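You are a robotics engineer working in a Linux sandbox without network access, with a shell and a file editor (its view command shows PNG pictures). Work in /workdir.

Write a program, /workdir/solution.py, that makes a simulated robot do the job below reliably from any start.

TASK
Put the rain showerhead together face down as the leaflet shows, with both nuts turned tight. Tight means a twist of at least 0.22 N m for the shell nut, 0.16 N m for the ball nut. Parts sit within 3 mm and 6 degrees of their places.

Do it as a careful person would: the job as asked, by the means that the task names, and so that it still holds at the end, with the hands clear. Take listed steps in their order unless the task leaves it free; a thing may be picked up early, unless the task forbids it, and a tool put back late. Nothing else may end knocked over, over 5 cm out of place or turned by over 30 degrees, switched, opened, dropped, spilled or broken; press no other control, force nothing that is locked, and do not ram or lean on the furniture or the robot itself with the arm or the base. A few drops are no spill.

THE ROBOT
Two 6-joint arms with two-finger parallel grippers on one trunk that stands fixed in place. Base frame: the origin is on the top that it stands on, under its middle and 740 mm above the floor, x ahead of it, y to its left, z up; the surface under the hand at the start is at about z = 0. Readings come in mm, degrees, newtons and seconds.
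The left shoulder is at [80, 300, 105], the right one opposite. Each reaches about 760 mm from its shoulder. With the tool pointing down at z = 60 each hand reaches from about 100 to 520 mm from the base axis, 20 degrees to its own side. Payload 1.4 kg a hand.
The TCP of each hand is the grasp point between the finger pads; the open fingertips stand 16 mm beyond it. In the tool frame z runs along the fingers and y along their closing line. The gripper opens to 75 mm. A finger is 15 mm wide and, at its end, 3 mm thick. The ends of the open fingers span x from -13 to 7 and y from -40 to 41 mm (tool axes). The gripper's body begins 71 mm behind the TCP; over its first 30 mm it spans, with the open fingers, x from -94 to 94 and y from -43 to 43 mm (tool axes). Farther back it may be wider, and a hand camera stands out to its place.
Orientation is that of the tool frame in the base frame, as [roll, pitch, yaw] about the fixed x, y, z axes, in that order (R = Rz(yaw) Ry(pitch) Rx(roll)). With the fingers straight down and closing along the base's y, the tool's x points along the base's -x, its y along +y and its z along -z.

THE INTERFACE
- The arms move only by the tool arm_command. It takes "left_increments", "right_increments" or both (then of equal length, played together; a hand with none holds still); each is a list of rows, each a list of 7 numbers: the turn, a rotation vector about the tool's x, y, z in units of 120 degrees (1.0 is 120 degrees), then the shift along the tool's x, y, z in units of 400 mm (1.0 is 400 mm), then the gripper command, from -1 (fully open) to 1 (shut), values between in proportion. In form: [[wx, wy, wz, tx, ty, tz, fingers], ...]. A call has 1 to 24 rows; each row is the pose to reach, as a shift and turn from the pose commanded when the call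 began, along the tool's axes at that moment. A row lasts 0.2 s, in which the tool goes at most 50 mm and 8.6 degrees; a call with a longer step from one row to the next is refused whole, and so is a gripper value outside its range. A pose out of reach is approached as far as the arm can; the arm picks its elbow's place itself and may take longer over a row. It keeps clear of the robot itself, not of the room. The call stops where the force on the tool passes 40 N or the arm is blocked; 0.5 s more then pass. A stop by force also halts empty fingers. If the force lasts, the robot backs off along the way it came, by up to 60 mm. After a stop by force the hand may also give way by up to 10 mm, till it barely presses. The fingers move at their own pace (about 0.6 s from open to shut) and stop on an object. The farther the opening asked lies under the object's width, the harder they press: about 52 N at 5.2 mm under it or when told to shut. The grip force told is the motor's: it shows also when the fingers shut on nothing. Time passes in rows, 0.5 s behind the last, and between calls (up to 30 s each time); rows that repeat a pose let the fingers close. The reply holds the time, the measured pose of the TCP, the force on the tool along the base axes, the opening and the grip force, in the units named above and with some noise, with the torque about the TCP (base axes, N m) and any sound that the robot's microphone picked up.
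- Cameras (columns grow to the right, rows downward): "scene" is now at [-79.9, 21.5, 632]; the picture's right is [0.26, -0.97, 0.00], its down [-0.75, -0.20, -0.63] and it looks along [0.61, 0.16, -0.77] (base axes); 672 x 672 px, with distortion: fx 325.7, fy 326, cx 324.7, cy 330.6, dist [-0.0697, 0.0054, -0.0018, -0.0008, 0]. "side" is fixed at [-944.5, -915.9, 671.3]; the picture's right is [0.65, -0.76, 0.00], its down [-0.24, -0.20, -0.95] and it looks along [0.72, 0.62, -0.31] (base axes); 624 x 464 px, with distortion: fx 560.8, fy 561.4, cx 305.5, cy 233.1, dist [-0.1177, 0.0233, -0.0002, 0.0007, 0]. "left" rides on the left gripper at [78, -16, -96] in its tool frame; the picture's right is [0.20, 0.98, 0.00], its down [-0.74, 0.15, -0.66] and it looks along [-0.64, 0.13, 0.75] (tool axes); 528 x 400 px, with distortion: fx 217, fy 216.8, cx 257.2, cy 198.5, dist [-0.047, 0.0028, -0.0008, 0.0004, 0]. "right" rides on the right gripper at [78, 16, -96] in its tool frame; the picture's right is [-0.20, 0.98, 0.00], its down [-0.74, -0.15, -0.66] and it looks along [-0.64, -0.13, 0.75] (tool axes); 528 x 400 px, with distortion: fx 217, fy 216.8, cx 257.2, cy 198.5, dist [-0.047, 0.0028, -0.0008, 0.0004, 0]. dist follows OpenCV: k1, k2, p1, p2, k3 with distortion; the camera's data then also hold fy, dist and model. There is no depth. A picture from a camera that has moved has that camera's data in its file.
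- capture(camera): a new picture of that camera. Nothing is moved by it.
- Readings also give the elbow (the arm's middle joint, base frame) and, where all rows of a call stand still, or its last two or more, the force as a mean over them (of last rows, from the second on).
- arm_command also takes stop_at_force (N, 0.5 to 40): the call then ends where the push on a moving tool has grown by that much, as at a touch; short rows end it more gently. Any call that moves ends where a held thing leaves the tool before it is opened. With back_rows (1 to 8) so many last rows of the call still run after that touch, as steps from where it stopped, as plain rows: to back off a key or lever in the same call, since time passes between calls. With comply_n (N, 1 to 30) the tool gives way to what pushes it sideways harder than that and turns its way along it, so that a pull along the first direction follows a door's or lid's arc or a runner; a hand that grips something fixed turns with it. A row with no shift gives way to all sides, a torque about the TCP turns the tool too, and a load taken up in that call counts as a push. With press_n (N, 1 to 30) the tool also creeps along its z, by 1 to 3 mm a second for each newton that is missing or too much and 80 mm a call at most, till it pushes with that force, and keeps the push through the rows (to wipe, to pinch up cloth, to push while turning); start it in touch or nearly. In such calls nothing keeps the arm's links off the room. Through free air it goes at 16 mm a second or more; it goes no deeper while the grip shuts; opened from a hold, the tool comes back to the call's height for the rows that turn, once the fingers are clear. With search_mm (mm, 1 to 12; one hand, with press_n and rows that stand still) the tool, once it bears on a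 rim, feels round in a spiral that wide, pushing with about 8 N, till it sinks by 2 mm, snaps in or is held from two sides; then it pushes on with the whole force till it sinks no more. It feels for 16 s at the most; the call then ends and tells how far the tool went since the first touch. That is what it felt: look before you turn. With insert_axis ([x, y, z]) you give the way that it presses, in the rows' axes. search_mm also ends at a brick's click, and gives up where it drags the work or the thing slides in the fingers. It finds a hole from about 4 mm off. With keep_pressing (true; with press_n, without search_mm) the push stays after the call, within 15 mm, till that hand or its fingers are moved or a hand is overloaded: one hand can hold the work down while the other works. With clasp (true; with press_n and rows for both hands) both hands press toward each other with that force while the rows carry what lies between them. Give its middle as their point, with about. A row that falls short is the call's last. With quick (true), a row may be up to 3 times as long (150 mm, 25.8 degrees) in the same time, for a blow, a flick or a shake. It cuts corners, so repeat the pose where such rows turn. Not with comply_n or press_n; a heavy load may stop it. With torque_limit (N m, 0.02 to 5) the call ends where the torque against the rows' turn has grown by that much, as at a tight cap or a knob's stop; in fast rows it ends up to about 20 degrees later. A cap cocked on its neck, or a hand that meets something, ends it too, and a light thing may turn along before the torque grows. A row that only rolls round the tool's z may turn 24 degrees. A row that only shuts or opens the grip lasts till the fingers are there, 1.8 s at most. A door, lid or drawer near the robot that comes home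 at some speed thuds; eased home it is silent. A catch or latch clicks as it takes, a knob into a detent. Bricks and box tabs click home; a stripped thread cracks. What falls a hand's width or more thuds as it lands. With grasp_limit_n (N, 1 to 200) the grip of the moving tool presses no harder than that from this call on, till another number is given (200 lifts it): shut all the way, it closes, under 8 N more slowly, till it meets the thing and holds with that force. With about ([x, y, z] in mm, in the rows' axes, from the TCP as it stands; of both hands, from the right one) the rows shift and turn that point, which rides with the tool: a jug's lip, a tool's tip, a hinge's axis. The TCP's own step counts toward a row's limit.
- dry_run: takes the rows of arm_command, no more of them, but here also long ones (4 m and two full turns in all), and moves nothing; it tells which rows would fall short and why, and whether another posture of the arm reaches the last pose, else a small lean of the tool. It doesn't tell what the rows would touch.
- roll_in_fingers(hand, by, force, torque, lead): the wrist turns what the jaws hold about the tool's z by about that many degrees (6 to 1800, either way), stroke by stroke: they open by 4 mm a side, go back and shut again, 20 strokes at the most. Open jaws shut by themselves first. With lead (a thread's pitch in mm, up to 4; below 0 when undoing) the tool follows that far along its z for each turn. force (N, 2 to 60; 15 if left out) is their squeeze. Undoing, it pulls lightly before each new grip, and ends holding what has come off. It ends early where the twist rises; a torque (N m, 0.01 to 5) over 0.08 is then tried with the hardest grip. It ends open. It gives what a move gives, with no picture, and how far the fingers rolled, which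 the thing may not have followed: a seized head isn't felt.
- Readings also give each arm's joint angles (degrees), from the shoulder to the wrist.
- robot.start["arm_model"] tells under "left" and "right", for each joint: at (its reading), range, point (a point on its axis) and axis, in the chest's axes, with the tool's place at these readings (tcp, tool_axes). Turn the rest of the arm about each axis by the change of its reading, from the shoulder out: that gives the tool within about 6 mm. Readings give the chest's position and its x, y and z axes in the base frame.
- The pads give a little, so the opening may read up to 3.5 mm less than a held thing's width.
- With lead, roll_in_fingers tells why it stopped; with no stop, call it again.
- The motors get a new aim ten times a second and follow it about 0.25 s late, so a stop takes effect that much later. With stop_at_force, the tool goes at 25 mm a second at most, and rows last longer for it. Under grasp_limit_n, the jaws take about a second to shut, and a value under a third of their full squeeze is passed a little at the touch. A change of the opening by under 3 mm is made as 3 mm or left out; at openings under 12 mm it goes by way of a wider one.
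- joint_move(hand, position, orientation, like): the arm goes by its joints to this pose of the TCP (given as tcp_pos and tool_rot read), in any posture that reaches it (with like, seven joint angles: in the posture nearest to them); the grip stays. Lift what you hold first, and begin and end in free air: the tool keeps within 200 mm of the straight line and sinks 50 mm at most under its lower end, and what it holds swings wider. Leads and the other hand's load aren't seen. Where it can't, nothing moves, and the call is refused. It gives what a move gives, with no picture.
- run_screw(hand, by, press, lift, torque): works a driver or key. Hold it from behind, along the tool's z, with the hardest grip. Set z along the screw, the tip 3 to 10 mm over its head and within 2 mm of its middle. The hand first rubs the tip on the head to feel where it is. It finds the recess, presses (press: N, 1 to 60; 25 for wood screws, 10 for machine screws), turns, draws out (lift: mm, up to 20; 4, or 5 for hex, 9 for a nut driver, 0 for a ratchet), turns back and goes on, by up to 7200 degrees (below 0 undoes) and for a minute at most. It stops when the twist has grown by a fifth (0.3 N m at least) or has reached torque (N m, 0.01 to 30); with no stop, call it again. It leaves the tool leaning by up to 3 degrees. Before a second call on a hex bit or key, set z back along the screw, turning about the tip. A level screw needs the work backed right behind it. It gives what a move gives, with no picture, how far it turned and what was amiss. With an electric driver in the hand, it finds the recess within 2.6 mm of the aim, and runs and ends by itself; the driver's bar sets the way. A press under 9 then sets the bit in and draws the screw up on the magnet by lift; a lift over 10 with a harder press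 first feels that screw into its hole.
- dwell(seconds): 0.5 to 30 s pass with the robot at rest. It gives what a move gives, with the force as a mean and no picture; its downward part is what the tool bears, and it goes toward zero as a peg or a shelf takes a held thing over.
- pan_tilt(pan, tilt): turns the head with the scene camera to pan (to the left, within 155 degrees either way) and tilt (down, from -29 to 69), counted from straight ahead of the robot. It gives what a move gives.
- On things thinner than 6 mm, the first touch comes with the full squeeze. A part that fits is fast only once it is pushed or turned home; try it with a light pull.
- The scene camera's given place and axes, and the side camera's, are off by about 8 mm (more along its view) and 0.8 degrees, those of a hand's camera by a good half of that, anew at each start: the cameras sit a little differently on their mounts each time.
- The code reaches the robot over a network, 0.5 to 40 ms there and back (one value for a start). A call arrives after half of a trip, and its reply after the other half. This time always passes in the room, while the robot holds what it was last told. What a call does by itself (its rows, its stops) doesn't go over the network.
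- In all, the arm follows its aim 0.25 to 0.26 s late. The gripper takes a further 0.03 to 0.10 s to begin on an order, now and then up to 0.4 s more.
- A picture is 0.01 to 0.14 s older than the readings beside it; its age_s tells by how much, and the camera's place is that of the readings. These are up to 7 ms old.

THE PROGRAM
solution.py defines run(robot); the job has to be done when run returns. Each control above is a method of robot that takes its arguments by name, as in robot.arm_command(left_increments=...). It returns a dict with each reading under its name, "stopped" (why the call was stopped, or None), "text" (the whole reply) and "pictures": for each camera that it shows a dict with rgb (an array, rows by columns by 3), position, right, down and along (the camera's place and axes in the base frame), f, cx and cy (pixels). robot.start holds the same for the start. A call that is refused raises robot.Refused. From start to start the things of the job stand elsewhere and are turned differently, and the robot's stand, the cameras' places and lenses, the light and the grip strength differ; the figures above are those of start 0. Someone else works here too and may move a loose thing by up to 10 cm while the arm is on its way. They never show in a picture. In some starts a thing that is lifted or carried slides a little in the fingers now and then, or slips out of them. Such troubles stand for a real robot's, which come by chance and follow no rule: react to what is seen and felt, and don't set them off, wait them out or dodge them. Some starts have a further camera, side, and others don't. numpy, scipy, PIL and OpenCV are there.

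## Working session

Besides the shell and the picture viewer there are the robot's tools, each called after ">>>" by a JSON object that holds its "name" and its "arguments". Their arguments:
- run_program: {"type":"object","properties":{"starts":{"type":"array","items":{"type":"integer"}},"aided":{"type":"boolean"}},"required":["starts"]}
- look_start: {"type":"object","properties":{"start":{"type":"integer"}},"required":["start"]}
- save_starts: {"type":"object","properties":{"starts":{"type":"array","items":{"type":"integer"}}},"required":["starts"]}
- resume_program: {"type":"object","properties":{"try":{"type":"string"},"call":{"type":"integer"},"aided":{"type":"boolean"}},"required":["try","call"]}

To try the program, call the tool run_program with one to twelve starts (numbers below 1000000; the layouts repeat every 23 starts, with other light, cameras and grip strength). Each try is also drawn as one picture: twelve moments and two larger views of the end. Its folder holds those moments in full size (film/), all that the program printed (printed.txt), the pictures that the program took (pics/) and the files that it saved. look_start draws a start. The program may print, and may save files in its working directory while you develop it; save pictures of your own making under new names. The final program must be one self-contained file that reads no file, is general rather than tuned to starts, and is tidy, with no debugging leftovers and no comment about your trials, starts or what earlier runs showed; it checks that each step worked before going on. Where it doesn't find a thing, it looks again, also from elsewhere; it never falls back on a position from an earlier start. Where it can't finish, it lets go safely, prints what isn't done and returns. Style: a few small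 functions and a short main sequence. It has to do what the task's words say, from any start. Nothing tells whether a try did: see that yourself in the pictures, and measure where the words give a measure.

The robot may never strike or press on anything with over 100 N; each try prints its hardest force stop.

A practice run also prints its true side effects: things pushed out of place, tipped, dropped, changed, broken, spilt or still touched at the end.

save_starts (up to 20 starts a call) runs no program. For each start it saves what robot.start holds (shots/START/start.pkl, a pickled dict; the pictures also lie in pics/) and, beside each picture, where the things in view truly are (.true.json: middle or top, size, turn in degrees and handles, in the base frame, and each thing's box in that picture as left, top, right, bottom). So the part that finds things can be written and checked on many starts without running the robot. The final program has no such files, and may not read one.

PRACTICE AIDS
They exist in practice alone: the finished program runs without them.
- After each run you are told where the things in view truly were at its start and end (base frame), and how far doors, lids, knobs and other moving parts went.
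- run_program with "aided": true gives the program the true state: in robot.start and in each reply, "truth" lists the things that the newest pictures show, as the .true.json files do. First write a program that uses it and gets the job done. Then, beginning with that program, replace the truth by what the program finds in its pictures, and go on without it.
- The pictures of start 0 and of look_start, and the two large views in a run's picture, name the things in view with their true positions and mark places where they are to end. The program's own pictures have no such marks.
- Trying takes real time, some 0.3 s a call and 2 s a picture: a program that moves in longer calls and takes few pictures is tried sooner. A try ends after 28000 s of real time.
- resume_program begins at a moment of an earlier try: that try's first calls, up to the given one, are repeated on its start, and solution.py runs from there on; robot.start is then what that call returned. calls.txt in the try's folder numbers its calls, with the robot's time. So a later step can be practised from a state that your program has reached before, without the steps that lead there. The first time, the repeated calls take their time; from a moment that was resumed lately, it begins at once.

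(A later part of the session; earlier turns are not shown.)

```bash
cd /workdir && cat src/g_*.py
```

```text
from f_survey import *

# ---------------------------------------------------------------- handling

WORK_SPOT = np.array([230.0, 0.0, 0.0])    # both hands reach it from straight above
LOOSE = 1e3

# How a part is held: its width there, the height of the fingertips, the force,
# how much wider the fingers open for it, and how far beside its axis they close.
Grip = namedtuple("Grip", "width height force play beside", defaults=(20, 0))
GRIPS = {
    "face plate": Grip(26, 56, 45), "jet ring": Grip(48, 3, 6), "nozzle pad": Grip(12.5, 10.5, 6),
    "spreader disc": Grip(39.7, 5.5, 30), "stem seal": Grip(7, 2.8, 10, 10, 15.4), "back shell": Grip(42, 25, 40),
    "shell nut": Grip(42, 3.5, 50), "flow limiter": Grip(18, 6, 15), "ball seat": Grip(25.8, 2, 10),
    "ball joint": Grip(20.6, 23, 25), "ball nut": Grip(35, 12, 50), "inlet strainer": Grip(19, 9.5, 15),
}
SOFTNESS = {"jet ring": 0.003, "nozzle pad": 0.009}    # share of the width for each newton
Grasp = namedtuple("Grasp", "cost facing lean arm")


def other_arm(arm):
    return next(each for each in arm.world.arms if each is not arm)


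def awkwardness(arm, T, gap=None, ignore=()):
    """How near the pose is to the joints' ends or to other things; over 100 it won't do."""
    q = arm.joints_to(T)
    spare = min(spare_travel(q), (q[2] - 12) / 6)
    if spare < 1:
        return 1000 - spare
    room = arm.room(q, gap, [*ignore, *arm.world.arms])
    return 3 * max(8 - spare, 0) + 3 * max(10 - room, 0) + 100 * (room < 0) + abs(q[5]) / 10 + abs(q[4]) / 5


def grasp_pose(part, facing, lean):
    """The tool pose that holds an upright part, and the point of the tool that lies on its axis."""
    grip = GRIPS[part.name]
    pinch = TIP + [lean / 12, grip.beside, 0]
    height = grip.height + (5.7 - abs(pinch[0])) * np.sin(np.radians(abs(lean)))
    return pointing(apply(part.pose(), UP * height), facing, lean) @ pose(-pinch), pinch


def choose_grasp(part, leans, later):
    """The grasp that suits best, both here and, as later(arm, held) rates it, where the part goes."""
    world, gap, grasps = part.world, GRIPS[part.name].width + GRIPS[part.name].play, []
    for arm in world.arms:
        way = part.position() - arm.base
        for lean, twist in product(leans, range(-105, 106, 15)) if part.position()[1] * arm.inward < 120 else ():
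            T = grasp_pose(part, bearing(way) + twist, lean)[0]
            cost = abs(lean - leans[0]) / 2 + norm(way) / 40 + 30 * (norm(way) > 330 + 4 * lean)
            cost += 15 * sum(norm(difference(T, other)) < 25 for other in world.failed_grasps)
            cost += awkwardness(arm, T, gap, world.assembly() if part.parent else [part])
            grasps.append((Grasp(cost, bearing(way) + twist, lean, arm), T))
    best = Grasp(200, 0, 0, None)
    for grasp, T in sorted(grasps, key=lambda each: each[0].cost):
        if grasp.cost < best.cost:
            cost = grasp.cost + later(grasp.arm, inverse(T) @ part.pose())
            if cost < best.cost and grasp.arm.clears_body(T):
                best = grasp._replace(cost=cost)
    return best


def landmarks(part):
    """The things near a part by which a camera gets its bearings."""
    if part.parent or part is part.world.plate:
        return [each for each in part.world.assembly() if each is not part]
    others = [each for each in part.world.parts if each.known and each.parent is None and each is not part]
    return sorted(others, key=lambda each: norm(each.position() - part.position()))[:4]


def jostled(world, distance):
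    world.plate.loosen([distance, distance, 0, 0, 0, min(distance, 10)])


def sight(arm, part):
    """Finds the part, or what it bears, in the hand's newest picture, about where it is thought to be."""
    world = arm.world
    borne = [each for each in world.done if each.parent is part]
    for slack in (3, 9):
        part.loosen([slack, slack, slack / 5, slack / 9, slack / 9, 12 * bool(part.shape.period)])
        if world.observe(arm.picture, arm.camera, [part, *borne]):
            return
    if borne:
        jostled(world, 35)
    else:
        world.doubts.append((part.name, part.position()))
        part.forget()
    raise Trouble(f"the {part.name} is not where it was")


def close_on(arm, part, facing, lean):
    T, pinch = grasp_pose(part, facing, lean)
    arm.poise(T, pinch, 6, 0.8)
    for _ in range(3):
        if arm.dip(raised(T, -0.5), pinch) < 1.8:
            break
    arm.shut(GRIPS[part.name].force)
    if not grips(arm, part):
        raise Trouble(f"the fingers did not close on the {part.name}")


def grips(arm, part):
    return max(GRIPS[part.name].width - 8, 2) < arm.gap < GRIPS[part.name].width + 1.5


def take_hold(part, grasp):
    _, facing, lean, arm = grasp
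    grip = GRIPS[part.name]
    rest(other_arm(arm))
    T = grasp_pose(part, facing, lean)[0]
    arm.world.failed_grasps.append(T)
    arm.travel(arm.pose_at(arm.lifted(arm.joints_to(T), part.position()[2] + part.shape.height + 45)))
    arm.open()
    arm.look(*landmarks(part) * int(arm.q[2] > 55))
    sight(arm, part)
    arm.fingers = 1 - (grip.width + grip.play) / 37.5
    arm.poise(*grasp_pose(part, facing, lean), 6, 5)
    arm.look()
    sight(arm, part)
    close_on(arm, part, facing, lean)
    arm.world.failed_grasps.pop()
    part.attach(arm)
    arm.load = part
    part.loosen([1, 1, 0.5, 2, 2, 2])
    part.squash = SOFTNESS.get(part.name, 0) * arm.squeeze
    is_centred(arm, part)
    return arm


def pick(part, grasp):
    arm = take_hold(part, grasp)
    arm.follow(eased(arm.q, arm.lifted(arm.q, arm.T[2, 3] + 35)))
    arm.look()
    check_load(arm)
    return arm


def is_centred(arm, part):
    """Takes in that the fingers have brought the part midway between them."""
    grip, across = GRIPS[part.name], part.T[1, :3]
    contact = UP * (grip.height + 3)
    slope = np.r_[across, np.radians(np.cross(contact, across))] / 0.4
    arm.world.learn(part, arm, part.T, np.outer(slope, slope), -slope * (apply(part.T, contact)[1] - grip.beside) / 0.4)


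def check_load(arm):
    """Finds in the hand's newest picture how the part sits in the fingers, in which it may have slid."""
    part, world = arm.load, arm.world
    if not grips(arm, part):
        raise Trouble(f"the {part.name} is not in the hand")
    motions = carried(inverse(part.T) @ pose(0.7 * TIP)).T
    for slack, swings, needed in ((0.3, [0], 0), (2, [0], 0.5), (5, range(-30, 31, 10), 0.62)):
        for motion in (motions[0], motions[2], 2 * motions[4]):
            part.loosen_along(motion * slack)
        found = world.match(arm.picture, arm.camera, part, np.outer(swings, motions[4]))
        if found and found.good and found.agreement > needed and found.surprise < 10 and len(found.marks) > 4 * slack:
            return world.learn(part, arm.camera, found.T, found.information, found.tug)
        if slack < 5:
            spread = world.spread.copy()
        if not found:
            break
    world.spread = spread


def let_go(arm, parent=None):
    part, arm.load = arm.load, None
    part.attach(parent)
    part.squash = 0.0
    part.loosen([1, 1, 1.5, 2, 2, 2])
    arm.open(GRIPS[part.name].width + 0.7 * GRIPS[part.name].play)


def holding(arm, T):
    """The tool pose that has the held part at T, and the point of the tool under the part's middle."""
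    return T @ inverse(arm.load.T), arm.load.T[:3, 3]


def best_yaw(arm, part, held, place):
    """The cost and the yaw at which a part, held like this, is best set down at a place."""
    return min((awkwardness(arm, upright(place, yaw) @ inverse(held), GRIPS[part.name].width + 15, [part]), yaw)
               for yaw in range(0, 360, 20))


def set_down(arm, place):
    part = arm.load
    T = upright(place, best_yaw(arm, part, part.T, place)[1])
    arm.travel(holding(arm, raised(T, 25))[0])
    arm.look()
    check_load(arm)
    arm.poise(*holding(arm, T), 6, 5)
    arm.dip(*holding(arm, T), beyond=2)
    let_go(arm)
    flat = upright(part.position() * [1, 1, 0], bearing(part.T[:3, 0]))
    part.assume(None, flat, [LOOSE, LOOSE, 0.1, 0.05, 0.05, LOOSE])
    arm.rise(part.shape.height + 45)
    arm.look()
    sight(arm, part)


def free_spot(arm, part):
    """The cost and the place of a spot on the table that is free, handy and out of the way."""
    world, radius = arm.world, part.shape.radius
    places = np.array([arm.base + heading(swing) * reach for reach in range(200, 400, 15) for swing in range(-100, 101, 3)])
    room = clearance(world, places, part) - radius
    if part is not world.plate:
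        room = np.minimum(room, norm(places - WORK_SPOT) - 95 - radius)
    outside = (places[:, :2] @ world.table[:, :2].T + world.table[:, 2]).max(1) + radius - 30
    costs = (np.maximum(55 - room, 0) + 1000 * (room < 12) + 2 * np.maximum(outside, 0)
             + np.abs(norm(places - arm.base) - 280) / 8 + norm(places - part.position()) / 60)
    return costs.min(), places[costs.argmin()]


def drag_nearer(part):
    """Draws a part that is too far for a grasp toward an arm, with the shut fingers pressed on its top."""
    world = part.world
    arm = min(world.arms, key=lambda arm: norm(part.position() - arm.base))
    way = part.position() - arm.base

    def touching(lean, roll):
        top = apply(part.pose(), UP * (part.shape.height - 3)) - 5 * unit(way)
        return pointing(top, bearing(way), lean) @ upright(0, roll) @ pose(-TIP)

    def cost(lean, roll, pull):
        shifts = np.outer([0, 0.25, 0.5, 0.75, 1], pull)
        scraping = max(part.shape.radius + 15 - clearance(world, part.position() + shifts[1:], part).min(), 0)
        return max(awkwardness(arm, pose(shift) @ touching(lean, roll), 0, [part]) for shift in shifts) + lean / 2 + 2 * scraping

    pulls = [heading(bearing(way) + aside) * -np.clip(norm(way) - 625, 60, 160) for aside in (0, 12, -12, 25, -25)]
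    *stance, pull = min(product(range(45, 80, 5), (-90, 90), pulls), key=lambda each: cost(*each))
    if cost(*stance, pull) > 500:
        raise Trouble(f"the {part.name} is out of reach")
    rest(other_arm(arm))
    rest(arm)
    arm.shut(20)
    arm.travel(raised(touching(*stance), 30))
    arm.look()
    sight(arm, part)
    T = touching(*stance)
    arm.poise(T, TIP, 10, 2)
    arm.dip(T, TIP, beyond=1)
    arm.bear_down([arm.q, *[arm.joints_to(pose(pull * share) @ T) for share in np.linspace(0, 1, 20) ** 1.5]], 4)
    arm.relax()
    arm.rise(part.shape.height + 45)
    rest(arm)
    part.forget()
    search(world)


def move(part, spots):
    """Moves a part on the table; spots gives each arm's cost and place for it."""
    def later(arm, held):
        return spots[arm][0] + best_yaw(arm, part, held, spots[arm][1])[0]

    for _ in range(3):
        if min(norm(part.position() - base) for base in BASES.values()) > 675 and part.known:
            drag_nearer(part)
    grasp = choose_grasp(part, (15, 25, 0, 35, 42, 47, 55, -10, -20), later)
    if not grasp.arm or not part.known:
        raise Trouble(f"the {part.name} is out of reach")
    set_down(pick(part, grasp), spots[grasp.arm][1])


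def put_aside(part):
    move(part, {arm: free_spot(arm, part) for arm in part.world.arms})
```

```bash
cd /workdir && cat src/h_*.py
```

```text
from g_handling import *

# ---------------------------------------------------------------- assembly

# The height of a part's underside where it meets its place, where it is let go and where it is home,
# the part that it is centred on there, how far from the axis that is, and a nut's torque.
Step = namedtuple("Step", "name mouth release seat host beside torque", defaults=("face plate", 0, 0))
STEPS = [
    Step("jet ring", 76, 6.5, 3),
    *[Step("nozzle pad", 9, 3, 3, beside=48)] * 6,
    Step("spreader disc", 75, 11.5, 11.5),
    Step("stem seal", 76, 74, 26),
    Step("back shell", 55.5, 13.5, 13.5),
    Step("shell nut", 76, 54.5, 48.5, torque=0.22),
    Step("flow limiter", 76, 68, 68),
    Step("ball seat", 80, 76, 76, "flow limiter"),
    Step("ball joint", 86, 82, 82, "ball seat"),
    Step("ball nut", 121, 72, 67, "ball joint", torque=0.16),
    Step("inlet strainer", 121, 113, 113, "ball joint"),
]


def place_at(world, step, turned, height):
    """The pose of a step's part with its underside at that height."""
    T = world.plate.pose() @ upright(UP * height, turned) @ pose([step.beside, 0, 0])
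    host = next(part for part in world.parts if part.name == step.host)
    if host is not world.plate and height > step.mouth - 30:
        T[:2, 3] = apply(host.pose(), UP * host.shape.height)[:2]
    return T


def free_turns(world, step):
    if step.beside:
        taken = [bearing(part.T[:3, 3]) for part in world.done if part.name == step.name]
        return [turned for turned in range(0, 360, 60) if all(abs(wrap(turned - other)) > 30 for other in taken)]
    return range(0, 360, SHAPES[step.name].period or 20)


def placing_cost(arm, part, held, step, turned):
    """How awkward it is to bring a part, held like this, to its place. Beside the stem, hand and view have to clear it."""
    world, costs = arm.world, []
    view = [(30, 6 * arm.inward, -20, 14), (50, 10 * arm.inward, -50, 10)]
    balls = np.vstack([gripper_balls(12, arm.inward), gripper_balls(26, arm.inward), view])
    for height in (step.mouth + 15, step.seat):
        T = place_at(world, step, turned, height) @ inverse(held)
        centres = apply(inverse(world.plate.pose()) @ T, balls[:, :3])
        overlap = np.maximum(balls[:, 3] + 5 - np.maximum(norm(centres[:, :2]) - 13, centres[:, 2] - 76), 0) * bool(step.beside)
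        costs.append(awkwardness(arm, T, 30, [part, *world.assembly()]) + 15 * overlap[:-2].max() + 2 * overlap[-2:].max())
    return max(costs)


def best_turn(arm, part, held, step):
    """The cost and the turn on the plate at which a part, held like this, is best brought to its place."""
    return min((placing_cost(arm, part, held, step, turned), turned) for turned in free_turns(arm.world, step))


def fetch(part, step):
    """Takes the part in a grasp that suits its place, by way of a handier spot if need be; gives the arm."""
    for limit in (75, 100, 130):
        grasp = choose_grasp(part, (15, 25, 0, 35, -10), lambda arm, held: best_turn(arm, part, held, step)[0])
        if grasp.cost < limit:
            return pick(part, grasp)
        put_aside(part)
    raise Trouble(f"there is no way to hold the {part.name}")


def watch(helper, height):
    """Points the idle hand's camera, past its open fingers, at the work and at what the other hand holds to it."""
    world, held = helper.world, other_arm(helper).load
    centre = world.plate.position() * [1, 1, 0]
    points = apply(held.pose(), held.shape.points) if held else circle(22, height)[:, :3] + centre

    def view(distance, direction):
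        eye = centre - heading(direction * helper.inward) * distance + UP * (128 + 0.4 * height)
        T = pointing(eye, (direction - 36) * helper.inward, 38) @ pose(-helper.camera.T[:3, 3])
        cramped = 10 * max(25 - helper.room(helper.joints_to(T), 75), 0) + awkwardness(helper, T, 75)
        return distance + cramped - 200 * world.in_sight(points, eye).mean(), T

    helper.fingers = -1.0
    helper.travel(min((view(*each) for each in product(range(220, 381, 20), (70, 85, 100, 115))), key=lambda each: each[0])[1])


def look_at_work(arm, distance=0.3):
    """Looks with both hands at the work, which may have shifted about that far, and at what is held to it."""
    world, held = arm.world, [arm.load] * bool(arm.load)
    jostled(world, distance)
    seen = arm.look(world.plate, *world.done)
    if held:
        check_load(arm)
    if not set(seen + other_arm(arm).look(world.plate, *world.done, *held)) - set(held):
        if distance > 5:
            jostled(world, 35)
            raise Trouble("the work is not where it was")
        look_at_work(arm, 8)


def insert(arm, step, turned):
    """Brings the held part to the mouth of its place and a little way in."""
    world, part = arm.world, arm.load
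    depth, hover = min(step.mouth - step.release, 7), 6 if step.beside else 4
    for attempt in range(8):
        if placing_cost(arm, part, part.T, step, turned) > 140:
            raise Trouble(f"the {part.name} has turned in the fingers")
        arm.poise(*holding(arm, place_at(world, step, turned, step.mouth)), hover, 3)
        look_at_work(arm)
        aside = pose(heading(144 * attempt) * 0.8 * (attempt > 1))
        T, point = holding(arm, aside @ place_at(world, step, turned, step.mouth))
        arm.poise(T, point, hover, 0.25)
        felt = -arm.dip(T, point, beyond=depth + 2)
        if felt < 0.6 * depth:
            felt = -arm.press(T, point, 6)
        part.loosen([0.3, 0.3, 0.5, 1.5, 1.5, 1])
        look_at_work(arm, 0.7)
        T = part.seen_from(world.plate)[0]
        if felt > 0.4 * depth and step.mouth - T[2, 3] > 0.6 * depth - 1.2 and tilt(T) < 8:
            return
    raise Trouble(f"the {part.name} would not go in")


def slide_home(arm, step, turned):
    """Takes the held part down to where it is let go."""
    def at(height):
        return holding(arm, place_at(arm.world, step, turned, height))

    if arm.height_over(*at(step.release)) > 18:
        arm.straight(at(step.release + 11)[0], 8, free=False)
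        look_at_work(arm, 1.5)
    for force in (7, 11, 15):
        if arm.height_over(*at(step.release)) > 1:
            arm.straight(at(step.release)[0], 5, free=False)
        if arm.press(*at(step.release), force) < 1.5:
            return
        arm.load.loosen([0.3, 0.3, 0.5, 1, 1, 1])
        look_at_work(arm, 1.5)


def nearest_place(step, T, height):
    """Counted from the plate: the step's place that is nearest to T, at that height."""
    turned = bearing(T[:3, 0])
    return upright(UP * height, turned - wrap(turned, 60)) @ pose([step.beside, 0, 0])


def misfit(part, step):
    """How far the part is beside its place, how far over its seat and how far askew."""
    T = part.seen_from(part.world.plate)[0]
    place = nearest_place(step, T, step.seat)
    return norm((T - place)[:2, 3]), (T - place)[2, 3], norm(difference(place, T)[3:]) if part.shape.period else tilt(T)


def has_entered(part, step):
    beside, above, _ = misfit(part, step)
    return part.known and beside < 3 and above < step.mouth - step.seat - (step.name != "stem seal")


def is_home(part, step):
    beside, above, askew = misfit(part, step)
    return part.known and beside < 2.5 and abs(above) < 2.2 and askew < 5


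def find_in_place(part, step):
    """Looks in the hands' newest pictures for the part: where it was let go, at its place and on the way there."""
    world, free = part.world, 15 * (part.shape.period == 60)

    def merit(T):
        part.reset(T, [0.6, 0.6, 0.8, 1.5, 1.5, 1.5 + free], world.plate)
        finds = [world.match(arm.picture, arm.camera, part) for arm in world.arms]
        finds = [found for found in finds if found]
        return sum(found.good * found.agreement * len(found.marks) for found in finds) / (10 + sum(len(found.marks) for found in finds))

    heights = np.arange(step.seat, step.mouth + 2, 3)
    turns = free_turns(world, step) if step.beside else [0]
    places = [nearest_place(step, upright(0, turned), height) for height in heights for turned in turns]
    places += [part.T] * (part.known and part.parent is world.plate)
    part.known = True
    if merit(max(places, key=merit)) < 0.35:
        part.forget()
        raise Trouble(f"the {part.name} is not at its place")
    for arm in world.arms:
        world.observe(arm.picture, arm.camera, [part])


def inspect(arm, part, step):
    """Backs off from a part on the plate and sees where it has come to rest."""
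    arm.rise(part.position()[2] + part.shape.height + 35)
    look_at_work(arm, 1.5)
    find_in_place(part, step)


def put_on(part, step):
    world = part.world
    arm = fetch(part, step)
    turned = best_turn(arm, part, part.T, step)[1]
    arm.travel(holding(arm, place_at(world, step, turned, max(step.mouth + 15, 30 if step.beside else 90)))[0])
    watch(other_arm(arm), step.mouth)
    world.plate.loosen([0, 0, 0, 0, 0, 12 * (len(world.done) < 2)])
    look_at_work(arm, 1)
    insert(arm, step, turned)
    if step.mouth - step.release > 2:
        slide_home(arm, step, turned)
    let_go(arm, world.plate)
    inspect(arm, part, step)


def ease_home(part, step):
    """Takes hold again of a part that has stuck on its way, and brings it down."""
    grasp = choose_grasp(part, (15, 25, 0), lambda arm, held: 0)
    if not grasp.arm:
        raise Trouble(f"the {part.name} is out of reach")
    arm = take_hold(part, grasp)
    watch(other_arm(arm), step.mouth)
    look_at_work(arm, 1.5)
    slide_home(arm, step, bearing(nearest_place(step, part.seen_from(part.world.plate)[0], 0)[:3, 0]))
    let_go(arm, part.world.plate)
    inspect(arm, part, step)


def over_stem(arm, twist, height):
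    """The tool pose that points straight down the stem, with the fingertips at that height."""
    centre = arm.world.plate.position() * [1, 1, 0]
    return pointing(centre + UP * height, bearing(centre - arm.base) + twist) @ pose(-TIP)


def come_over_stem(world, gap, twist, height):
    """Brings the nearer hand over the stem, with the fingers that far apart, and gives it."""
    arm = min(world.arms, key=lambda arm: norm((arm.position() - world.plate.position())[:2]))
    rest(other_arm(arm))
    arm.rise(height + 15)
    arm.fingers = 1 - gap / 37.5
    arm.travel(over_stem(arm, twist, height))
    return arm


def push_seal(seal, step):
    """Pushes the tight seal down the stem with a fingertip on either side."""
    arm = come_over_stem(seal.world, 29, 0, 95)
    watch(other_arm(arm), step.mouth)
    for force in (22, 30):
        look_at_work(arm, 1)
        arm.poise(over_stem(arm, 0, seal.T[2, 3] + 8), TIP, 5, 0.5)
        T = over_stem(arm, 0, step.seat + 8)
        arm.straight(T, 5, free=False)
        left = arm.press(T, TIP, force)
        seal.reset(pose(UP * (step.seat + max(left, 0))), [0.3, 0.3, 2, 3, 3, 0], seal.parent)
        if left < 1:
            break
    arm.open(50)
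    inspect(arm, seal, step)


def turning(arm, twist, height):
    """The joint angles on the way round the stem to that twist."""
    start = wrap(bearing(-arm.pose()[:3, 0]) - bearing(arm.world.plate.position() - arm.base))
    return [arm.joints_to(over_stem(arm, each, height)) for each in np.linspace(start, twist, int(abs(twist - start) / 10) + 2)]


def wring(arm, twist, height, force):
    """Turns the hand round the stem while it presses down; gives the torque that it meets."""
    path = turning(arm, twist, height)
    arm.bear_down(path, force)
    return (path[-1] - arm.q)[5] * STIFFNESS[5] - WRIST_DRAG


def screw(nut, step):
    """Turns the nut home and tight, stroke by stroke. Pressed on the table, the work holds against it."""
    world, grip, torques = nut.world, GRIPS[nut.name], [0]
    arm = come_over_stem(world, grip.width + grip.play, 0, step.mouth + 10)
    for force in [12] * 9 + [20] * 3:
        arm.follow(turning(arm, 100, max(nut.T[2, 3] + grip.height + 7, apply(arm.pose(), TIP)[2])))
        jostled(world, 2.5)
        if not arm.look(nut, *world.done):
            raise Trouble(f"the {nut.name} is out of sight")
        close_on(arm, nut, bearing(world.plate.position() - arm.base) + 100, 0)
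        for twist in (35, -30, -100):
            if min(torques[-2:]) < step.torque:
                torques.append(wring(arm, twist, nut.T[2, 3] + grip.height, force))
        arm.relax()
        arm.open(grip.width + grip.play)
        nut.reset(pose(UP * max(nut.T[2, 3] - 0.7, step.seat)), [0.2, 0.2, 0.7, 0.5, 0.5, 0], world.plate)
        if min(torques[-2:]) >= step.torque:
            arm.rise(step.mouth + 30)
            arm.follow(turning(arm, 0, step.mouth + 15))
            watch(other_arm(arm), step.mouth)
            return inspect(arm, nut, step)
    raise Trouble(f"the {nut.name} does not get tight")


def next_part(world, step):
    return min((part for part in world.parts if part.name == step.name and part not in world.done),
               key=lambda part: (not part.known, norm(part.position() - WORK_SPOT)))


def fit(part, step):
    world = part.world
    if not part.known:
        raise Trouble(f"the {part.name} is nowhere to be seen")
    if not has_entered(part, step):
        put_on(part, step)
    if has_entered(part, step):
        if misfit(part, step)[1] > step.release - step.seat + 2.2:
            ease_home(part, step)
        if part.name == "stem seal":
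            push_seal(part, step)
        elif step.torque:
            screw(part, step)
    if not is_home(part, step):
        raise Trouble(f"the {part.name} does not sit right")
    seat = upright(UP * step.seat, bearing(part.T[:3, 0])) @ pose([step.beside, 0, 0])
    part.assume(world.plate, seat, [0.4, 0.4 + step.beside, 0.3, 0.5, 0.5, LOOSE])
    world.done.append(part)
    if part.name == "back shell":
        world.plate.shape = face_plate(covered=True)


def set_up(world):
    """Clears the work spot and brings the face plate there."""
    plate = world.plate
    if not plate.known:
        raise Trouble("the face plate is nowhere to be seen")
    if norm(plate.position() - WORK_SPOT) > (55 if world.done else 30) and not any("nut" in part.name for part in world.assembly()):
        for part in world.parts[1:]:
            if not part.parent and norm(part.position() - WORK_SPOT) < 95 + part.shape.radius:
                if not part.known:
                    raise Trouble(f"the {part.name} may still be in the way")
                put_aside(part)
        move(plate, {arm: (0, WORK_SPOT) for arm in world.arms})


def empty_hand(arm, step):
    """Leaves what the hand holds on its place or on the table, and withdraws."""
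    world = arm.world
    if arm.load and not grips(arm, arm.load):
        arm.load.forget()
        arm.load = None
    if arm.load and arm.load.name == step.name and has_entered(arm.load, step):
        let_go(arm, world.plate)
    if not arm.load:
        arm.open(arm.gap + 12)
    arm.rise(160 if norm((arm.position() - world.plate.position())[:2]) < 80 else 70)
    if arm.load:
        set_down(arm, free_spot(arm, arm.load)[1])
    rest(arm)


def empty_hands(world, step):
    """Gives whether both hands are empty and clear. One that can't get away tries again after the other."""
    waiting = sorted(world.arms, key=lambda arm: bool(arm.load))
    for arm in waiting * 3:
        with suppress(Trouble):
            if arm in waiting:
                empty_hand(arm, step)
                waiting.remove(arm)
    return not waiting


def recover(world, step):
    """Empties both hands and finds whatever has gone astray."""
    if not empty_hands(world, step):
        raise Trouble("the hands are not clear")
    if world.done:
        world.head.pan(0)
        world.head.look(max(world.assembly(), key=lambda part: part.shape.radius + min(part.position()[2], 20)))
    scan_from_head(world)
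    lost = [part for part in world.missing() if part.name == step.name]
    if lost and world.plate.known and norm(world.plate.position() - WORK_SPOT) < 80:
        for arm in world.arms:
            watch(arm, step.mouth)
        with suppress(Trouble):
            look_at_work(arm, 2)
            find_in_place(lost[0], step)
    search(world)


def carry_out(world, step):
    for attempt in range(7):
        try:
            if attempt:
                recover(world, step)
            if world.table is None:
                survey(world)
            set_up(world)
            fit(next_part(world, step), step)
            return True
        except Trouble as trouble:
            print(f"{step.name}: {trouble}")
    return False


def run(robot):
    world = World()
    world.head = Head(world, robot)
    world.arms = [Arm(world, robot, hand) for hand in BASES]
    for index, step in enumerate(STEPS):
        if not carry_out(world, step):
            print("Not fitted:", ", ".join(step.name for step in STEPS[index:]))
            break
    if not empty_hands(world, step):
        print("The hands are not clear.")
```

```bash
cd /workdir && cat dev/h.py dev/full.py dev/see.py dev/fake.py dev/sm.py dev/T dev/ed.py
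```

```text
"dev harness: tracing, truth comparison, checkpoints"
import os; os.environ['OMP_NUM_THREADS']=os.environ['OPENBLAS_NUM_THREADS']='1'
import sys,pickle,time,glob,traceback,types,numpy as np,cv2
sys.path[:0]=['/workdir/dev']
from rec import Rec
cv2.setNumThreads(1)
np.set_printoptions(precision=1,suppress=True,linewidth=200)
def source():
    import re
    return '\n'.join(re.sub(r'^from [a-z]_\w+ import \*\n','',open(f).read(),flags=re.M) for f in sorted(glob.glob('/workdir/src/?_*.py')))
def module(text=None):
    S=types.ModuleType('S'); sys.modules['S']=S; text=text or source(); f=os.path.abspath('S.py') if 'runs' in os.getcwd() else '/tmp/S.py'
    open(f,'w').write(text); exec(compile(text,f,'exec'),S.__dict__); return S
G=types.SimpleNamespace(depth=0,r=None,f=None,clock=0,truth={})
def say(*a):
    print(f'{G.r.n:4d}{G.clock:5.0f} '+' '*G.depth+' '.join(map(short,a)),file=G.f,flush=True)
def short(a):
    if isinstance(a,np.ndarray): return str(a[:3,3] if a.shape==(4,4) else a if a.size<10 else '..')
    if isinstance(a,float): return f'{a:.2f}'
    if hasattr(a,'mouth'): return a.name.replace(' ','_')
    if isinstance(a,(tuple,list)): return '('+','.join(map(short,a[:5]))+')'
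    if hasattr(a,'hand'): return a.hand[0].upper()
    if hasattr(a,'name') and isinstance(a.name,str): return a.name.replace(' ','_')
    return str(a) if isinstance(a,(str,int,bool,type(None),np.bool_,np.integer)) else '.'
def trace(owner,name,before=False,extra=None):
    fn=getattr(owner,name,None)
    if fn is None: return
    def w(*a,**k):
        if before: say('>'+name,*a,*k.values())
        G.depth+=1; n=G.r.n
        try: r=fn(*a,**k)
        except Exception as e:
            G.depth-=1
            if not getattr(e,'told',0): say('!'+name,repr(e)); e.told=1
            raise
        G.depth-=1
        if not before or r is not None or extra: say(name,*([] if before else [*a,*k.values()]),'=',r,f'[{G.r.n-n}]',*(extra(*a,**k) if extra else []))
        return r
    setattr(owner,name,w)
def true(part):
    T=[t for t in G.r.truth or [] if t['name']==part.name]
    if not T: return None
    c=part.pose()[:3]@np.r_[part.shape.middle,1]; return min(T,key=lambda t:np.linalg.norm(c-t['centre']))
def cmp(part):
    t=true(part); c=part.pose()[:3]@np.r_[part.shape.middle,1]; tilt=np.degrees(np.arccos(min(1,part.pose()[2,2])))
    return f"{part.name}: est {c} tilt {tilt:.1f}"+(f" true {np.array(t['centre']).astype(int)} y{t['yaw']:.0f} t{t['tilt']}" if t else '')
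def rel(part):
    t,p=true(part),true(part.world.plate)
    if not(t and p): return 'no truth'
    return f"TRUE r {np.linalg.norm(np.subtract(t['centre'],p['centre'])[:2]):.1f} z {t['foot_top_z']} y{t['yaw']:.0f} t{t['tilt']} plate {p['centre'][:2]} y{p['yaw']:.0f}"
def hook(S,robot):
    r=G.r=Rec(robot); G.f=open('trace.txt','w'); G.S=S
    call=S.Arm.call
    def c(s,control,**k):
        G.reply=rep=call(s,control,**k); G.clock=rep['clock']
        for l in rep['text'].split('\n'):
            if not l.startswith(('left_','right_','clock','chest','head','left joints','right joints')): say('TEXT',l)
        return rep
    S.Arm.call=c
    follow=S.Arm.follow
    def fo(s,path,free=True,**k):
        q0,a0=s.q,s.aim; res=follow(s,path,free,**k)
        r.note('move',dict(hand=s.hand,q0=q0,a0=a0,path=np.array(path),aim=s.aim,q=s.q,free=free,load=s.load and s.load.name)); return res
    S.Arm.follow=fo
    match=S.World.match; G.ms=[]
    def m(s,pic,cam,part,*a,**k):
        f=match(s,pic,cam,part,*a,**k)
        if f: G.ms.append((part,f))
        return f
    S.World.match=m
    observe=S.World.observe
    def o(s,pic,cam,parts,*a,**k):
        G.ms=[]; seen=observe(s,pic,cam,parts,*a,**k)
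        if parts: say('look',cam.parent if hasattr(cam.parent,'hand') else 'S',*[f"{'' if p in seen else '#'}{p.name.split()[0][:2]}{p.name.split()[1][:4]}:{f.agreement:.2f}/{f.surprise:.0f}"+(f'/c{f.colour:.1f}' if f.colour<.8 else '') for p,f in G.ms])
        r.note('seen',[(p.name,p in seen,f.T,f.marks.astype(np.float32),f.agreement) for p,f in G.ms]); return seen
    S.World.observe=o
    trace(S.Arm,'poise',extra=lambda s,T,p,*a,**k:[s.wrist_correction(T,p)[1]])
    trace(S.Arm,'dip',extra=lambda s,T,p,*a,**k:[s.wrist_correction(T,p)[1],np.array(G.reply[s.hand+'_wrist_force']),cmp(s.load) if s.load else ''])
    trace(S.Arm,'press',extra=lambda s,T,p,*a,**k:[s.wrist_correction(T,p)[1],cmp(s.load) if s.load else ''])
    trace(S.Arm,'shut',extra=lambda s,f:[s.gap,G.reply[s.hand+'_gripper_force']])
    trace(S.Arm,'travel',extra=lambda s,T:[s.position()-T[:3,3]])
    for n in 'take_hold ease_home set_down insert slide_home push_seal fit screw move survey search drag_nearer recover inspect'.split(): trace(S,n,True)
    for n in 'choose_grasp'.split(): trace(S,n)
    trace(S,'find_in_place',extra=lambda p,s:[S.misfit(p,s),rel(p)])
    trace(S,'wring',extra=lambda a,*_:['Mz',G.reply[a.hand+'_moment'][2],'tip',S.apply(a.pose(),S.TIP),a.gap,rel(a.world.assembly()[-1])])
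    cl=S.check_load
    def ck(arm):
        G.ms=[]; T=arm.load.T; cl(arm); say('load',*[f"{'' if f.good else '#'}{f.agreement:.2f}/{f.surprise:.0f}/{len(f.marks)}" for p,f in G.ms],S.difference(T,arm.load.T))
        r.note('seen',[(p.name,f.good,f.T,f.marks.astype(np.float32),f.agreement) for p,f in G.ms[-1:]])
    S.check_load=ck
    forget=S.Part.forget
    def fg(p):
        if sys._getframe(1).f_code.co_name in('sight','find_in_place'): say('FORGET',cmp(p)); checkpoint(p.world,'dump',True)
        forget(p)
    S.Part.forget=fg
    trace(S,'watch',extra=lambda a,h:[a.camera.position()-a.world.plate.position()])
    disc=S.discover
    def d(eye,*a,**k):
        m=eye.world.missing(); disc(eye,*a,**k); r.note('cam',eye.camera.pose())
        for p in m:
            if p.known: say('FOUND',cmp(p))
    S.discover=d
    return r
def checkpoint(world,tag='',pics=False):
    class P(pickle.Pickler):
        def persistent_id(s,o): return 'robot' if o is G.r else 'none' if isinstance(o,G.S.Picture) and not pics else ('shape',[k for k,v in G.S.SHAPES.items() if v is o][0]) if isinstance(o,G.S.Shape) and any(v is o for v in G.S.SHAPES.values()) else None
    P(open(f'{"dump" if pics else "ck"}_{G.r.n}.pkl','wb')).dump(world); say('CHECKPOINT',G.r.n,tag)
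def restore(f):
    class U(pickle.Unpickler):
        def persistent_load(s,i): return G.r if i=='robot' else None if i=='none' else sys.modules['S'].SHAPES[i[1]]
    if G.r: G.r.n=int(f.split('_')[-1][:-4])
    return U(open(f,'rb')).load()
def aided_world(S,r):
    w=S.World(); arms=[S.Arm(w,r,h) for h in S.BASES]; T=list(r.truth)
    def more():
        for t in r.truth:
            if not any(u['name']==t['name'] and (t['name']!='nozzle pad' or S.norm(np.subtract(u['centre'],t['centre']))<40) for u in T): T.append(t)
    for a in arms: a.set_aim(a.q-[0,4,0,0,0,0]); S.calibrate_mount(a); more()
    for a in arms: S.rest(a); a.look(); more()
    for t in T:
        p=S.Part(w,t['name']); p.known=True; w.parts.append(p); p.reset(S.upright(np.array(t['centre'])*[1,1,0],t['yaw']),[1,1,.1,.05,.05,2])
        if t['name']=='face plate': w.plate=p
    for a in arms:
        for az,tw,lean,rad in ((40,-40,5,230),(25,50,20,260),(-15,20,0,230),(10,-50,20,280)):
            a.travel(S.pointing(a.base+S.heading(az*a.inward)*rad+S.UP*140,(az+tw)*a.inward,lean))
            a.look(*sorted([p for p in w.parts if S.norm(p.position()-a.camera.position())<480],key=lambda p:(p.shape.colour in(None,'black'),S.norm(p.position()-a.camera.position()))))
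        S.rest(a); say(a,a.errors[0],a.parent.T[:3,3]-a.base)
    return w
def refresh(part):
    t=[t for t in G.r.truth if t['name']==part.name]
    if t and np.linalg.norm(np.subtract(t[0]['centre'][:2],part.position()[:2]))>15: part.reset(G.S.upright(np.array(t[0]['centre'])*[1,1,0],t[0]['yaw']),[1,1,.1,.05,.05,2]); say('refreshed',part)
"whole job with tracing; dev/ck.txt names a checkpoint to go on from"
from h import *
S=module()
def run(robot):
    r=hook(S,robot); ck=open('/workdir/dev/ck.txt').read().strip(); co=S.carry_out; t0=time.time()
    def c(w,step):
        G.w=w; checkpoint(w,step.name); return co(w,step)
    S.carry_out=c
    try:
        if ck:
            ck,*n=ck.split(); w=restore('/workdir/runs/'+ck)
            for step in S.STEPS[len(w.done):][:int(n[0]) if n else 99]:
                if not c(w,step): break
        else: S.run(r)
        r.pan_tilt(pan=0,tilt=60); r.capture(camera='scene')
    except Exception: say(traceback.format_exc())
    for p in G.w.parts[1:] if hasattr(G,'w') else []: say('END',p,p in G.w.done,rel(p))
    say('TIME real',time.time()-t0,'cpu',time.process_time())
"usage: see.py RUN n[:name] ... -> m1.png ; overlays of the fits in the pictures of these calls"
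import sys; sys.path.insert(0,'/workdir/dev')
from h import *
from rec import load,pics
from plot import grid
S=module()
def crop(pic,fits,focus,size=400,pad=1.3,flip=True,dots=True):
    if focus:
        px=np.vstack([pic.marks(f[2],f[3])[0] for f in focus]); c=(px.min(0)+px.max(0))/2; z=size/(np.ptp(px,axis=0).max()*pad+10)
    else: c=pic.size/2; z=size/pic.size.max()
    s=-z if flip else z
    M=np.array([[s,0,size/2-s*c[0]],[0,s,size/2-s*c[1]]])
    im=cv2.warpAffine((255*np.clip(pic.rgb[...,::-1]/255,0,1)**.7).astype(np.uint8),M,(size,size),flags=cv2.INTER_CUBIC)
    for f in fits if dots else []:
        for u in pic.marks(f[2],f[3])[0]@M[:,:2].T+M[:,2]: cv2.circle(im,tuple(np.int32(u*16)),14,(0,255,0) if f[1] else (0,0,255),-1,cv2.LINE_AA,4)
    return im
if __name__=='__main__':
    run=sys.argv[1]; run=run if '/' in run else sorted(glob.glob(f'/workdir/runs/*{run}' if '_' in run else f'/workdir/runs/*_start{run}'))[-1]
    opt=dict(a.split('=') for a in sys.argv[2:] if '=' in a); A=[(a+':').split(':')[:2] for a in sys.argv[2:] if '=' not in a]; N={int(a) for a,_ in A}
    P={p['n']:p for p in pics(run,lambda n,t,c:n in N)}; F={}
    for e in load(run):
        if e['name']=='seen': F.setdefault(e['n'],[]).extend(e['data'])
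    ims=[]
    for n,name in A:
        p=P[int(n)]; fits=F.get(int(n),[]); pic=S.Picture(p['pic'])
        im=crop(pic,fits,[f for f in fits if name!='all' and name in f[0]],int(opt.get('size',400)),float(opt.get('pad',1.3)),p['cam']!='scene',int(opt.get('dots',1)))
        cv2.putText(im,f"{n} {p['cam']}",(3,15),0,.5,(0,255,255)); ims.append(im)
    cv2.imwrite('/workdir/m1.png',grid(ims,min(len(ims),int(opt.get('n',4)))))
"offline smoke test: ideal robot, truth-based matches. usage: fake.py START [drop probability]"
import sys; sys.path.insert(0,'/workdir/dev')
from h import *
from lays import layout
import full; S=full.S; globals().update({k:v for k,v in vars(S).items() if k[0]!='_'})
s=int(sys.argv[1]); P=float(sys.argv[2]) if sys.argv[2:] else 0; rng=np.random.default_rng(s); ST={t.name:t for t in STEPS}
class Fake:
    class Refused(Exception): pass
    def __init__(r):
        r.start=pickle.load(open(f'/workdir/shots/{s}/start.pkl','rb')); r.t=0
        r.T={h:pose(r.start[h+'_tcp_pos'],Rotation.from_euler('xyz',r.start[h+'_tool_rot'],degrees=True).as_matrix()) for h in BASES}; r.aim=dict(r.T)
        r.gap={h:75. for h in BASES}; r.held={h:None for h in BASES}; L=layout(s)
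        if not any(t['name']=='ball nut' for t in L): L=L+[dict(name='ball nut',centre=[560,560,0],yaw=0)]
        r.P=[types.SimpleNamespace(name=t['name'],T=upright(np.array(t['centre'])*[1,1,0],t['yaw']),n=0) for t in L]
    def reply(r,**k):
        r.t+=1; d=dict(clock=r.t,stopped=None,text='clock',truth=[dict(name=p.name,centre=apply(p.T,SHAPES[p.name].middle).round().tolist(),yaw=bearing(p.T[:3,0]),tilt=0,foot_top_z=[round(p.T[2,3])]) for p in r.P],**k)
        for h in BASES: d.update({h+'_tcp_pos':r.T[h][:3,3],h+'_tool_rot':Rotation.from_matrix(r.T[h][:3,:3]).as_euler('xyz',degrees=True),h+'_finger_gap':r.gap[h],h+'_gripper_force':5.,h+'_wrist_force':[0,0,0.],h+'_moment':[0,0,0.]})
        return d
    def go(r,h,T):
        r.aim[h]=T; q0,a=(joints_for(pose(-BASES[h])@X) for X in(r.T[h],T)); f=FRICTION+BINDING*abs(gravity_torques(a)); p=r.held[h]
        if p and 'nut' in p.name and p.n>3 and p.T[2,3]>40: f[5]+=4.5
        r.T[h]=pose(BASES[h])@forward(np.clip(q0,a-f,a+f))
        if p: p.T=r.T[h]@p.rel
    def drop(r,h):
        p=r.held[h]; r.held[h]=None; pl=r.P[0].T; X=inverse(pl)@p.T
        if p.name in ST and abs(norm(X[:2,3])-ST[p.name].beside)<9:
            t=ST[p.name]; p.T=pl@nearest_place(t,X,t.release if t.torque and p.n<=3 or 'seal' in p.name else t.seat)
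        else: p.T=upright(p.T[:3,3]*[1,1,0],bearing(p.T[:3,0]))
    def arm_command(r,**k):
        for h in BASES:
            A=last=r.aim[h]
            for row in np.array(k.get(h+'_increments',[])):
                T=nudged(A,np.r_[row[3:6]*400,row[:3]*120]); d=difference(last,T); last=T; m=3 if k.get('quick') else 1
                if norm(d[:3])>50*m or norm(d[3:])>8.6*m: raise r.Refused(f'long step {d}')
                r.go(h,T); g=(1-row[6])*37.5
                if r.held[h] and (g>r.gap[h] or rng.random()<P and norm(d[:3])>10 and norm((T-r.P[0].T)[:2,3])>130): r.drop(h)
                if not r.held[h]:
                    for p in r.P[::-1]:
                        G_=GRIPS[p.name]
                        if g<G_.width<r.gap[h] and norm(apply(p.T,UP*G_.height)-apply(r.T[h],TIP+[0,G_.beside,0]))<7: r.held[h]=p; p.n+=1; p.rel=inverse(r.T[h])@p.T; g=G_.width-1; break
                        if g==0 and norm(apply(p.T,UP*SHAPES[p.name].height)-apply(r.T[h],TIP))<14: p.T[:2,3]=apply(r.T[h],TIP)[:2]
                        if 'seal' in p.name and p.T[2,3]>30 and 27<g<31 and apply(T,TIP)[2]<40: p.T[2,3]=26
                    r.gap[h]=g
        return r.reply()
    def joint_move(r,hand,position,orientation): r.go(hand,pose(position,Rotation.from_euler('xyz',orientation,degrees=True).as_matrix())); return r.reply()
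    def pan_tilt(r,**k): return r.reply()
    def dwell(r,**k): return r.reply()
    def dry_run(r,**k): return dict(text='every row is in reach')
    def capture(r,camera): return r.reply(pictures={camera:r.start['pictures'][camera]})
F=Fake(); real=S.World.match; patches0=S.patches
def match(w,pic,cam,part,*a,**k):
    if rng.random()<.1: real(w,pic,cam,part,*a,**k)
    E,H=part.seen_from(cam); C=H@w.spread@H.T; p=min((p for p in F.P if p.name==part.name),key=lambda p:norm((p.T-part.pose())[:3,3])); T=inverse(cam.pose())@p.T
    if not pic.shows(T[None,:3,3],-10)[0]: return None
    per=part.shape.period; y=bearing((inverse(T)@E)[:3,0]); T=T@upright(0,y-wrap(y,per) if per else y); d=difference(E,T); su=d@np.linalg.solve(C+np.eye(6)*.5,d); ok=su<25
    return types.SimpleNamespace(T=T,information=np.diag([9,9,9,1,1,per>0]),tug=np.zeros(6),marks=part.shape.marks,surprise=su,agreement=.9 if ok else .1,colour=1.,good=ok)
def patches(eye,shape):
    if rng.random()<.1: patches0(eye,shape)
    return [(1,p.T[:3,3]) for p in F.P if SHAPES[p.name] is shape and p.T[2,3]<1]
S.World.match=match; S.patches=patches; pr=S.Arm.pressing; S.Arm.pressing=lambda *a:pr(*a)*.01
os.makedirs(f'/tmp/fake/{s}',exist_ok=True); os.chdir(f'/tmp/fake/{s}'); full.run(F)
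L=open('trace.txt').read(); print(s,'done',sum('True' in l for l in L.split('\n') if ' END ' in l),L.split('\n')[-2]); print(L[L.index('Traceback'):].split(' END ')[0][-700:] if 'Traceback' in L else '',end='')
"summary of traced runs"
import sys,re,glob
for d in sorted(sum([glob.glob(f'/workdir/runs/{a}' if '_' in a else f'/workdir/runs/{a}_start*') for a in sys.argv[1:]],[])):
    L=open(d+'/trace.txt').read().split('\n'); E=[l for l in L if ' END ' in l]
    print('==',d[14:],'done',sum('True' in l for l in E),*[l for l in L if 'TIME' in l])
    step=''; tries=[]
    for l in L:
        if '>insert' in l: tries.append([l.split()[4].split('_')[1][:4],0]); on=1
        elif tries and on and re.search(r'slide_home|inspect|!',l): on=0
        elif tries and on and ' dip ' in l: tries[-1][1]+=1
        if re.search(r' !|TEXT|Error|>ease',l): print('  ',' '.join(l.split())[:190])
    print('   tries',' '.join(f'{a}{b}' for a,b in tries))
#!/bin/bash
# T RUN a b [width]
awk -v a=$2 -v b=$3 '$1>=a && $1<=b' /workdir/runs/$(echo $1 | sed 's/_/_start/')/trace.txt | grep -v "END\|${X:-poise}" | sed 's/ = None//; s/  */ /g; s/\[ /[/g' | cut -c1-${4:-200}; echo
def sub(f,a,b):
    f='/workdir/'+f; s=open(f).read(); assert s.count(a)==1,(f,a,s.count(a)); open(f,'w').write(s.replace(a,b))
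def between(f,a,b,new):
    "replaces from the start of a up to the start of b (or the end)"
    f='/workdir/'+f; s=open(f).read(); i=s.index(a); j=s.index(b,i+1) if b else len(s); open(f,'w').write(s[:i]+new+s[j:])
```

```bash
cd /workdir && for s in 15 16 21 6 8 9 11 12 19 10; do echo "== $s"; grep -n "find_in_place jet" runs/045_start$s/trace.txt | cut -c1-200 | head -2; done; grep -n -B14 -m1 "find_in_place jet" runs/045_start15/trace.txt | cut -c1-220; ls runs/045_start15 | head -30; du -sh runs; df -h . | tail -1
```

```text
== 15
132: 118  157   find_in_place jet_ring jet_ring = None [0] (2.49,3.81,1.58) TRUE r 1.4 z [3.0, 12.0] y67 t0 plate [232.0, -2.0] y-20
== 16
157: 144  194   find_in_place jet_ring jet_ring = None [0] (2.77,1.31,2.02) TRUE r 1.0 z [3.0, 12.0] y64 t0 plate [225.0, 4.0] y0
== 21
168: 158  205   find_in_place jet_ring jet_ring = None [0] (2.51,-2.07,3.45) TRUE r 0.0 z [28.0, 47.0] y-1 t10 plate [225.0, -1.0] y180
== 6
164: 150  201   find_in_place jet_ring jet_ring = None [0] (0.91,-0.71,2.67) TRUE r 1.0 z [3.0, 12.0] y110 t0 plate [226.0, 1.0] y-140
== 8
156: 157  204   find_in_place jet_ring jet_ring = None [0] (0.46,0.10,0.34) TRUE r 1.0 z [3.0, 12.0] y49 t0 plate [228.0, 4.0] y-140
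== 9
140: 131  186   find_in_place jet_ring jet_ring = None [0] (0.44,-0.72,3.26) TRUE r 0.0 z [3.0, 12.0] y-26 t0 plate [230.0, 2.0] y60
== 11
150: 143  182   find_in_place jet_ring jet_ring = None [0] (0.74,-0.63,3.77) TRUE r 1.0 z [3.0, 12.0] y105 t0 plate [229.0, -4.0] y40
== 12
104:  93  120   find_in_place jet_ring jet_ring = None [0] (0.60,0.32,0.09) TRUE r 1.0 z [3.0, 12.0] y-117 t0 plate [229.0, -1.0] y80
== 19
139: 145  192   find_in_place jet_ring jet_ring = None [0] (0.60,0.20,0.22) TRUE r 0.0 z [3.0, 12.0] y-98 t0 plate [223.0, 0.0] y-1
== 10
120: 108  144   find_in_place jet_ring jet_ring = None [0] (0.79,-0.80,3.07) TRUE r 1.0 z [3.0, 12.0] y170 t0 plate [231.0, -1.0] y-120
118- 104  144   look R faplat:0.64/1 jering:0.45/8
119- 107  149   press L [236.4  -7.   17.6] [ 6.9 -0.7 11.5] 11 = 6.97 [2] [ 6.2 -8.  -0.3] jet ring: est [228.2   3.5  18.6] tilt 0.9 true [232  -2  15] y67 t8
120- 108  149   look L faplat:0.58/3
121- 108  149   load 0.58/15/93 0.56/1/93 [ 1.7 -0.3 -0.4  0.3  0.9  0.3]
122- 109  149   look R faplat:0.64/2 #jering:0.70/43
123- 112  154   press L [234.7  -4.2  18. ] [ 5.2 -0.4 11.8] 15 = 5.92 [2] [ 6.  -5.3 -0.4] jet ring: est [228.9   2.9  17.5] tilt 0.2 true [232  -2  15] y66 t7
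124- 113  154   look L faplat:0.67/3
125- 113  154   load 0.44/1/87 [ 0.2 -0.3 -0.3 -0.3 -0.4  0. ]
126- 114  154   look R faplat:0.65/0 #jering:0.59/43
127- 115  155  >inspect L jet_ring jet_ring
128- 117  157   look L faplat:0.77/1
129- 118  157   look R faplat:0.70/0
130- 118  157    look L jering:0.78/17
131- 118  157    look R #jering:0.82/36
132: 118  157   find_in_place jet_ring jet_ring = None [0] (2.49,3.81,1.58) TRUE r 1.4 z [3.0, 12.0] y67 t0 plate [232.0, -2.0] y-20
S.py
calls.pkl
calls.txt
ck_0.pkl
film
film.png
pics
printed.txt
solution.py
trace.txt
3.7G	runs
/dev/vda        252G  6.1G   76G   8% /
```

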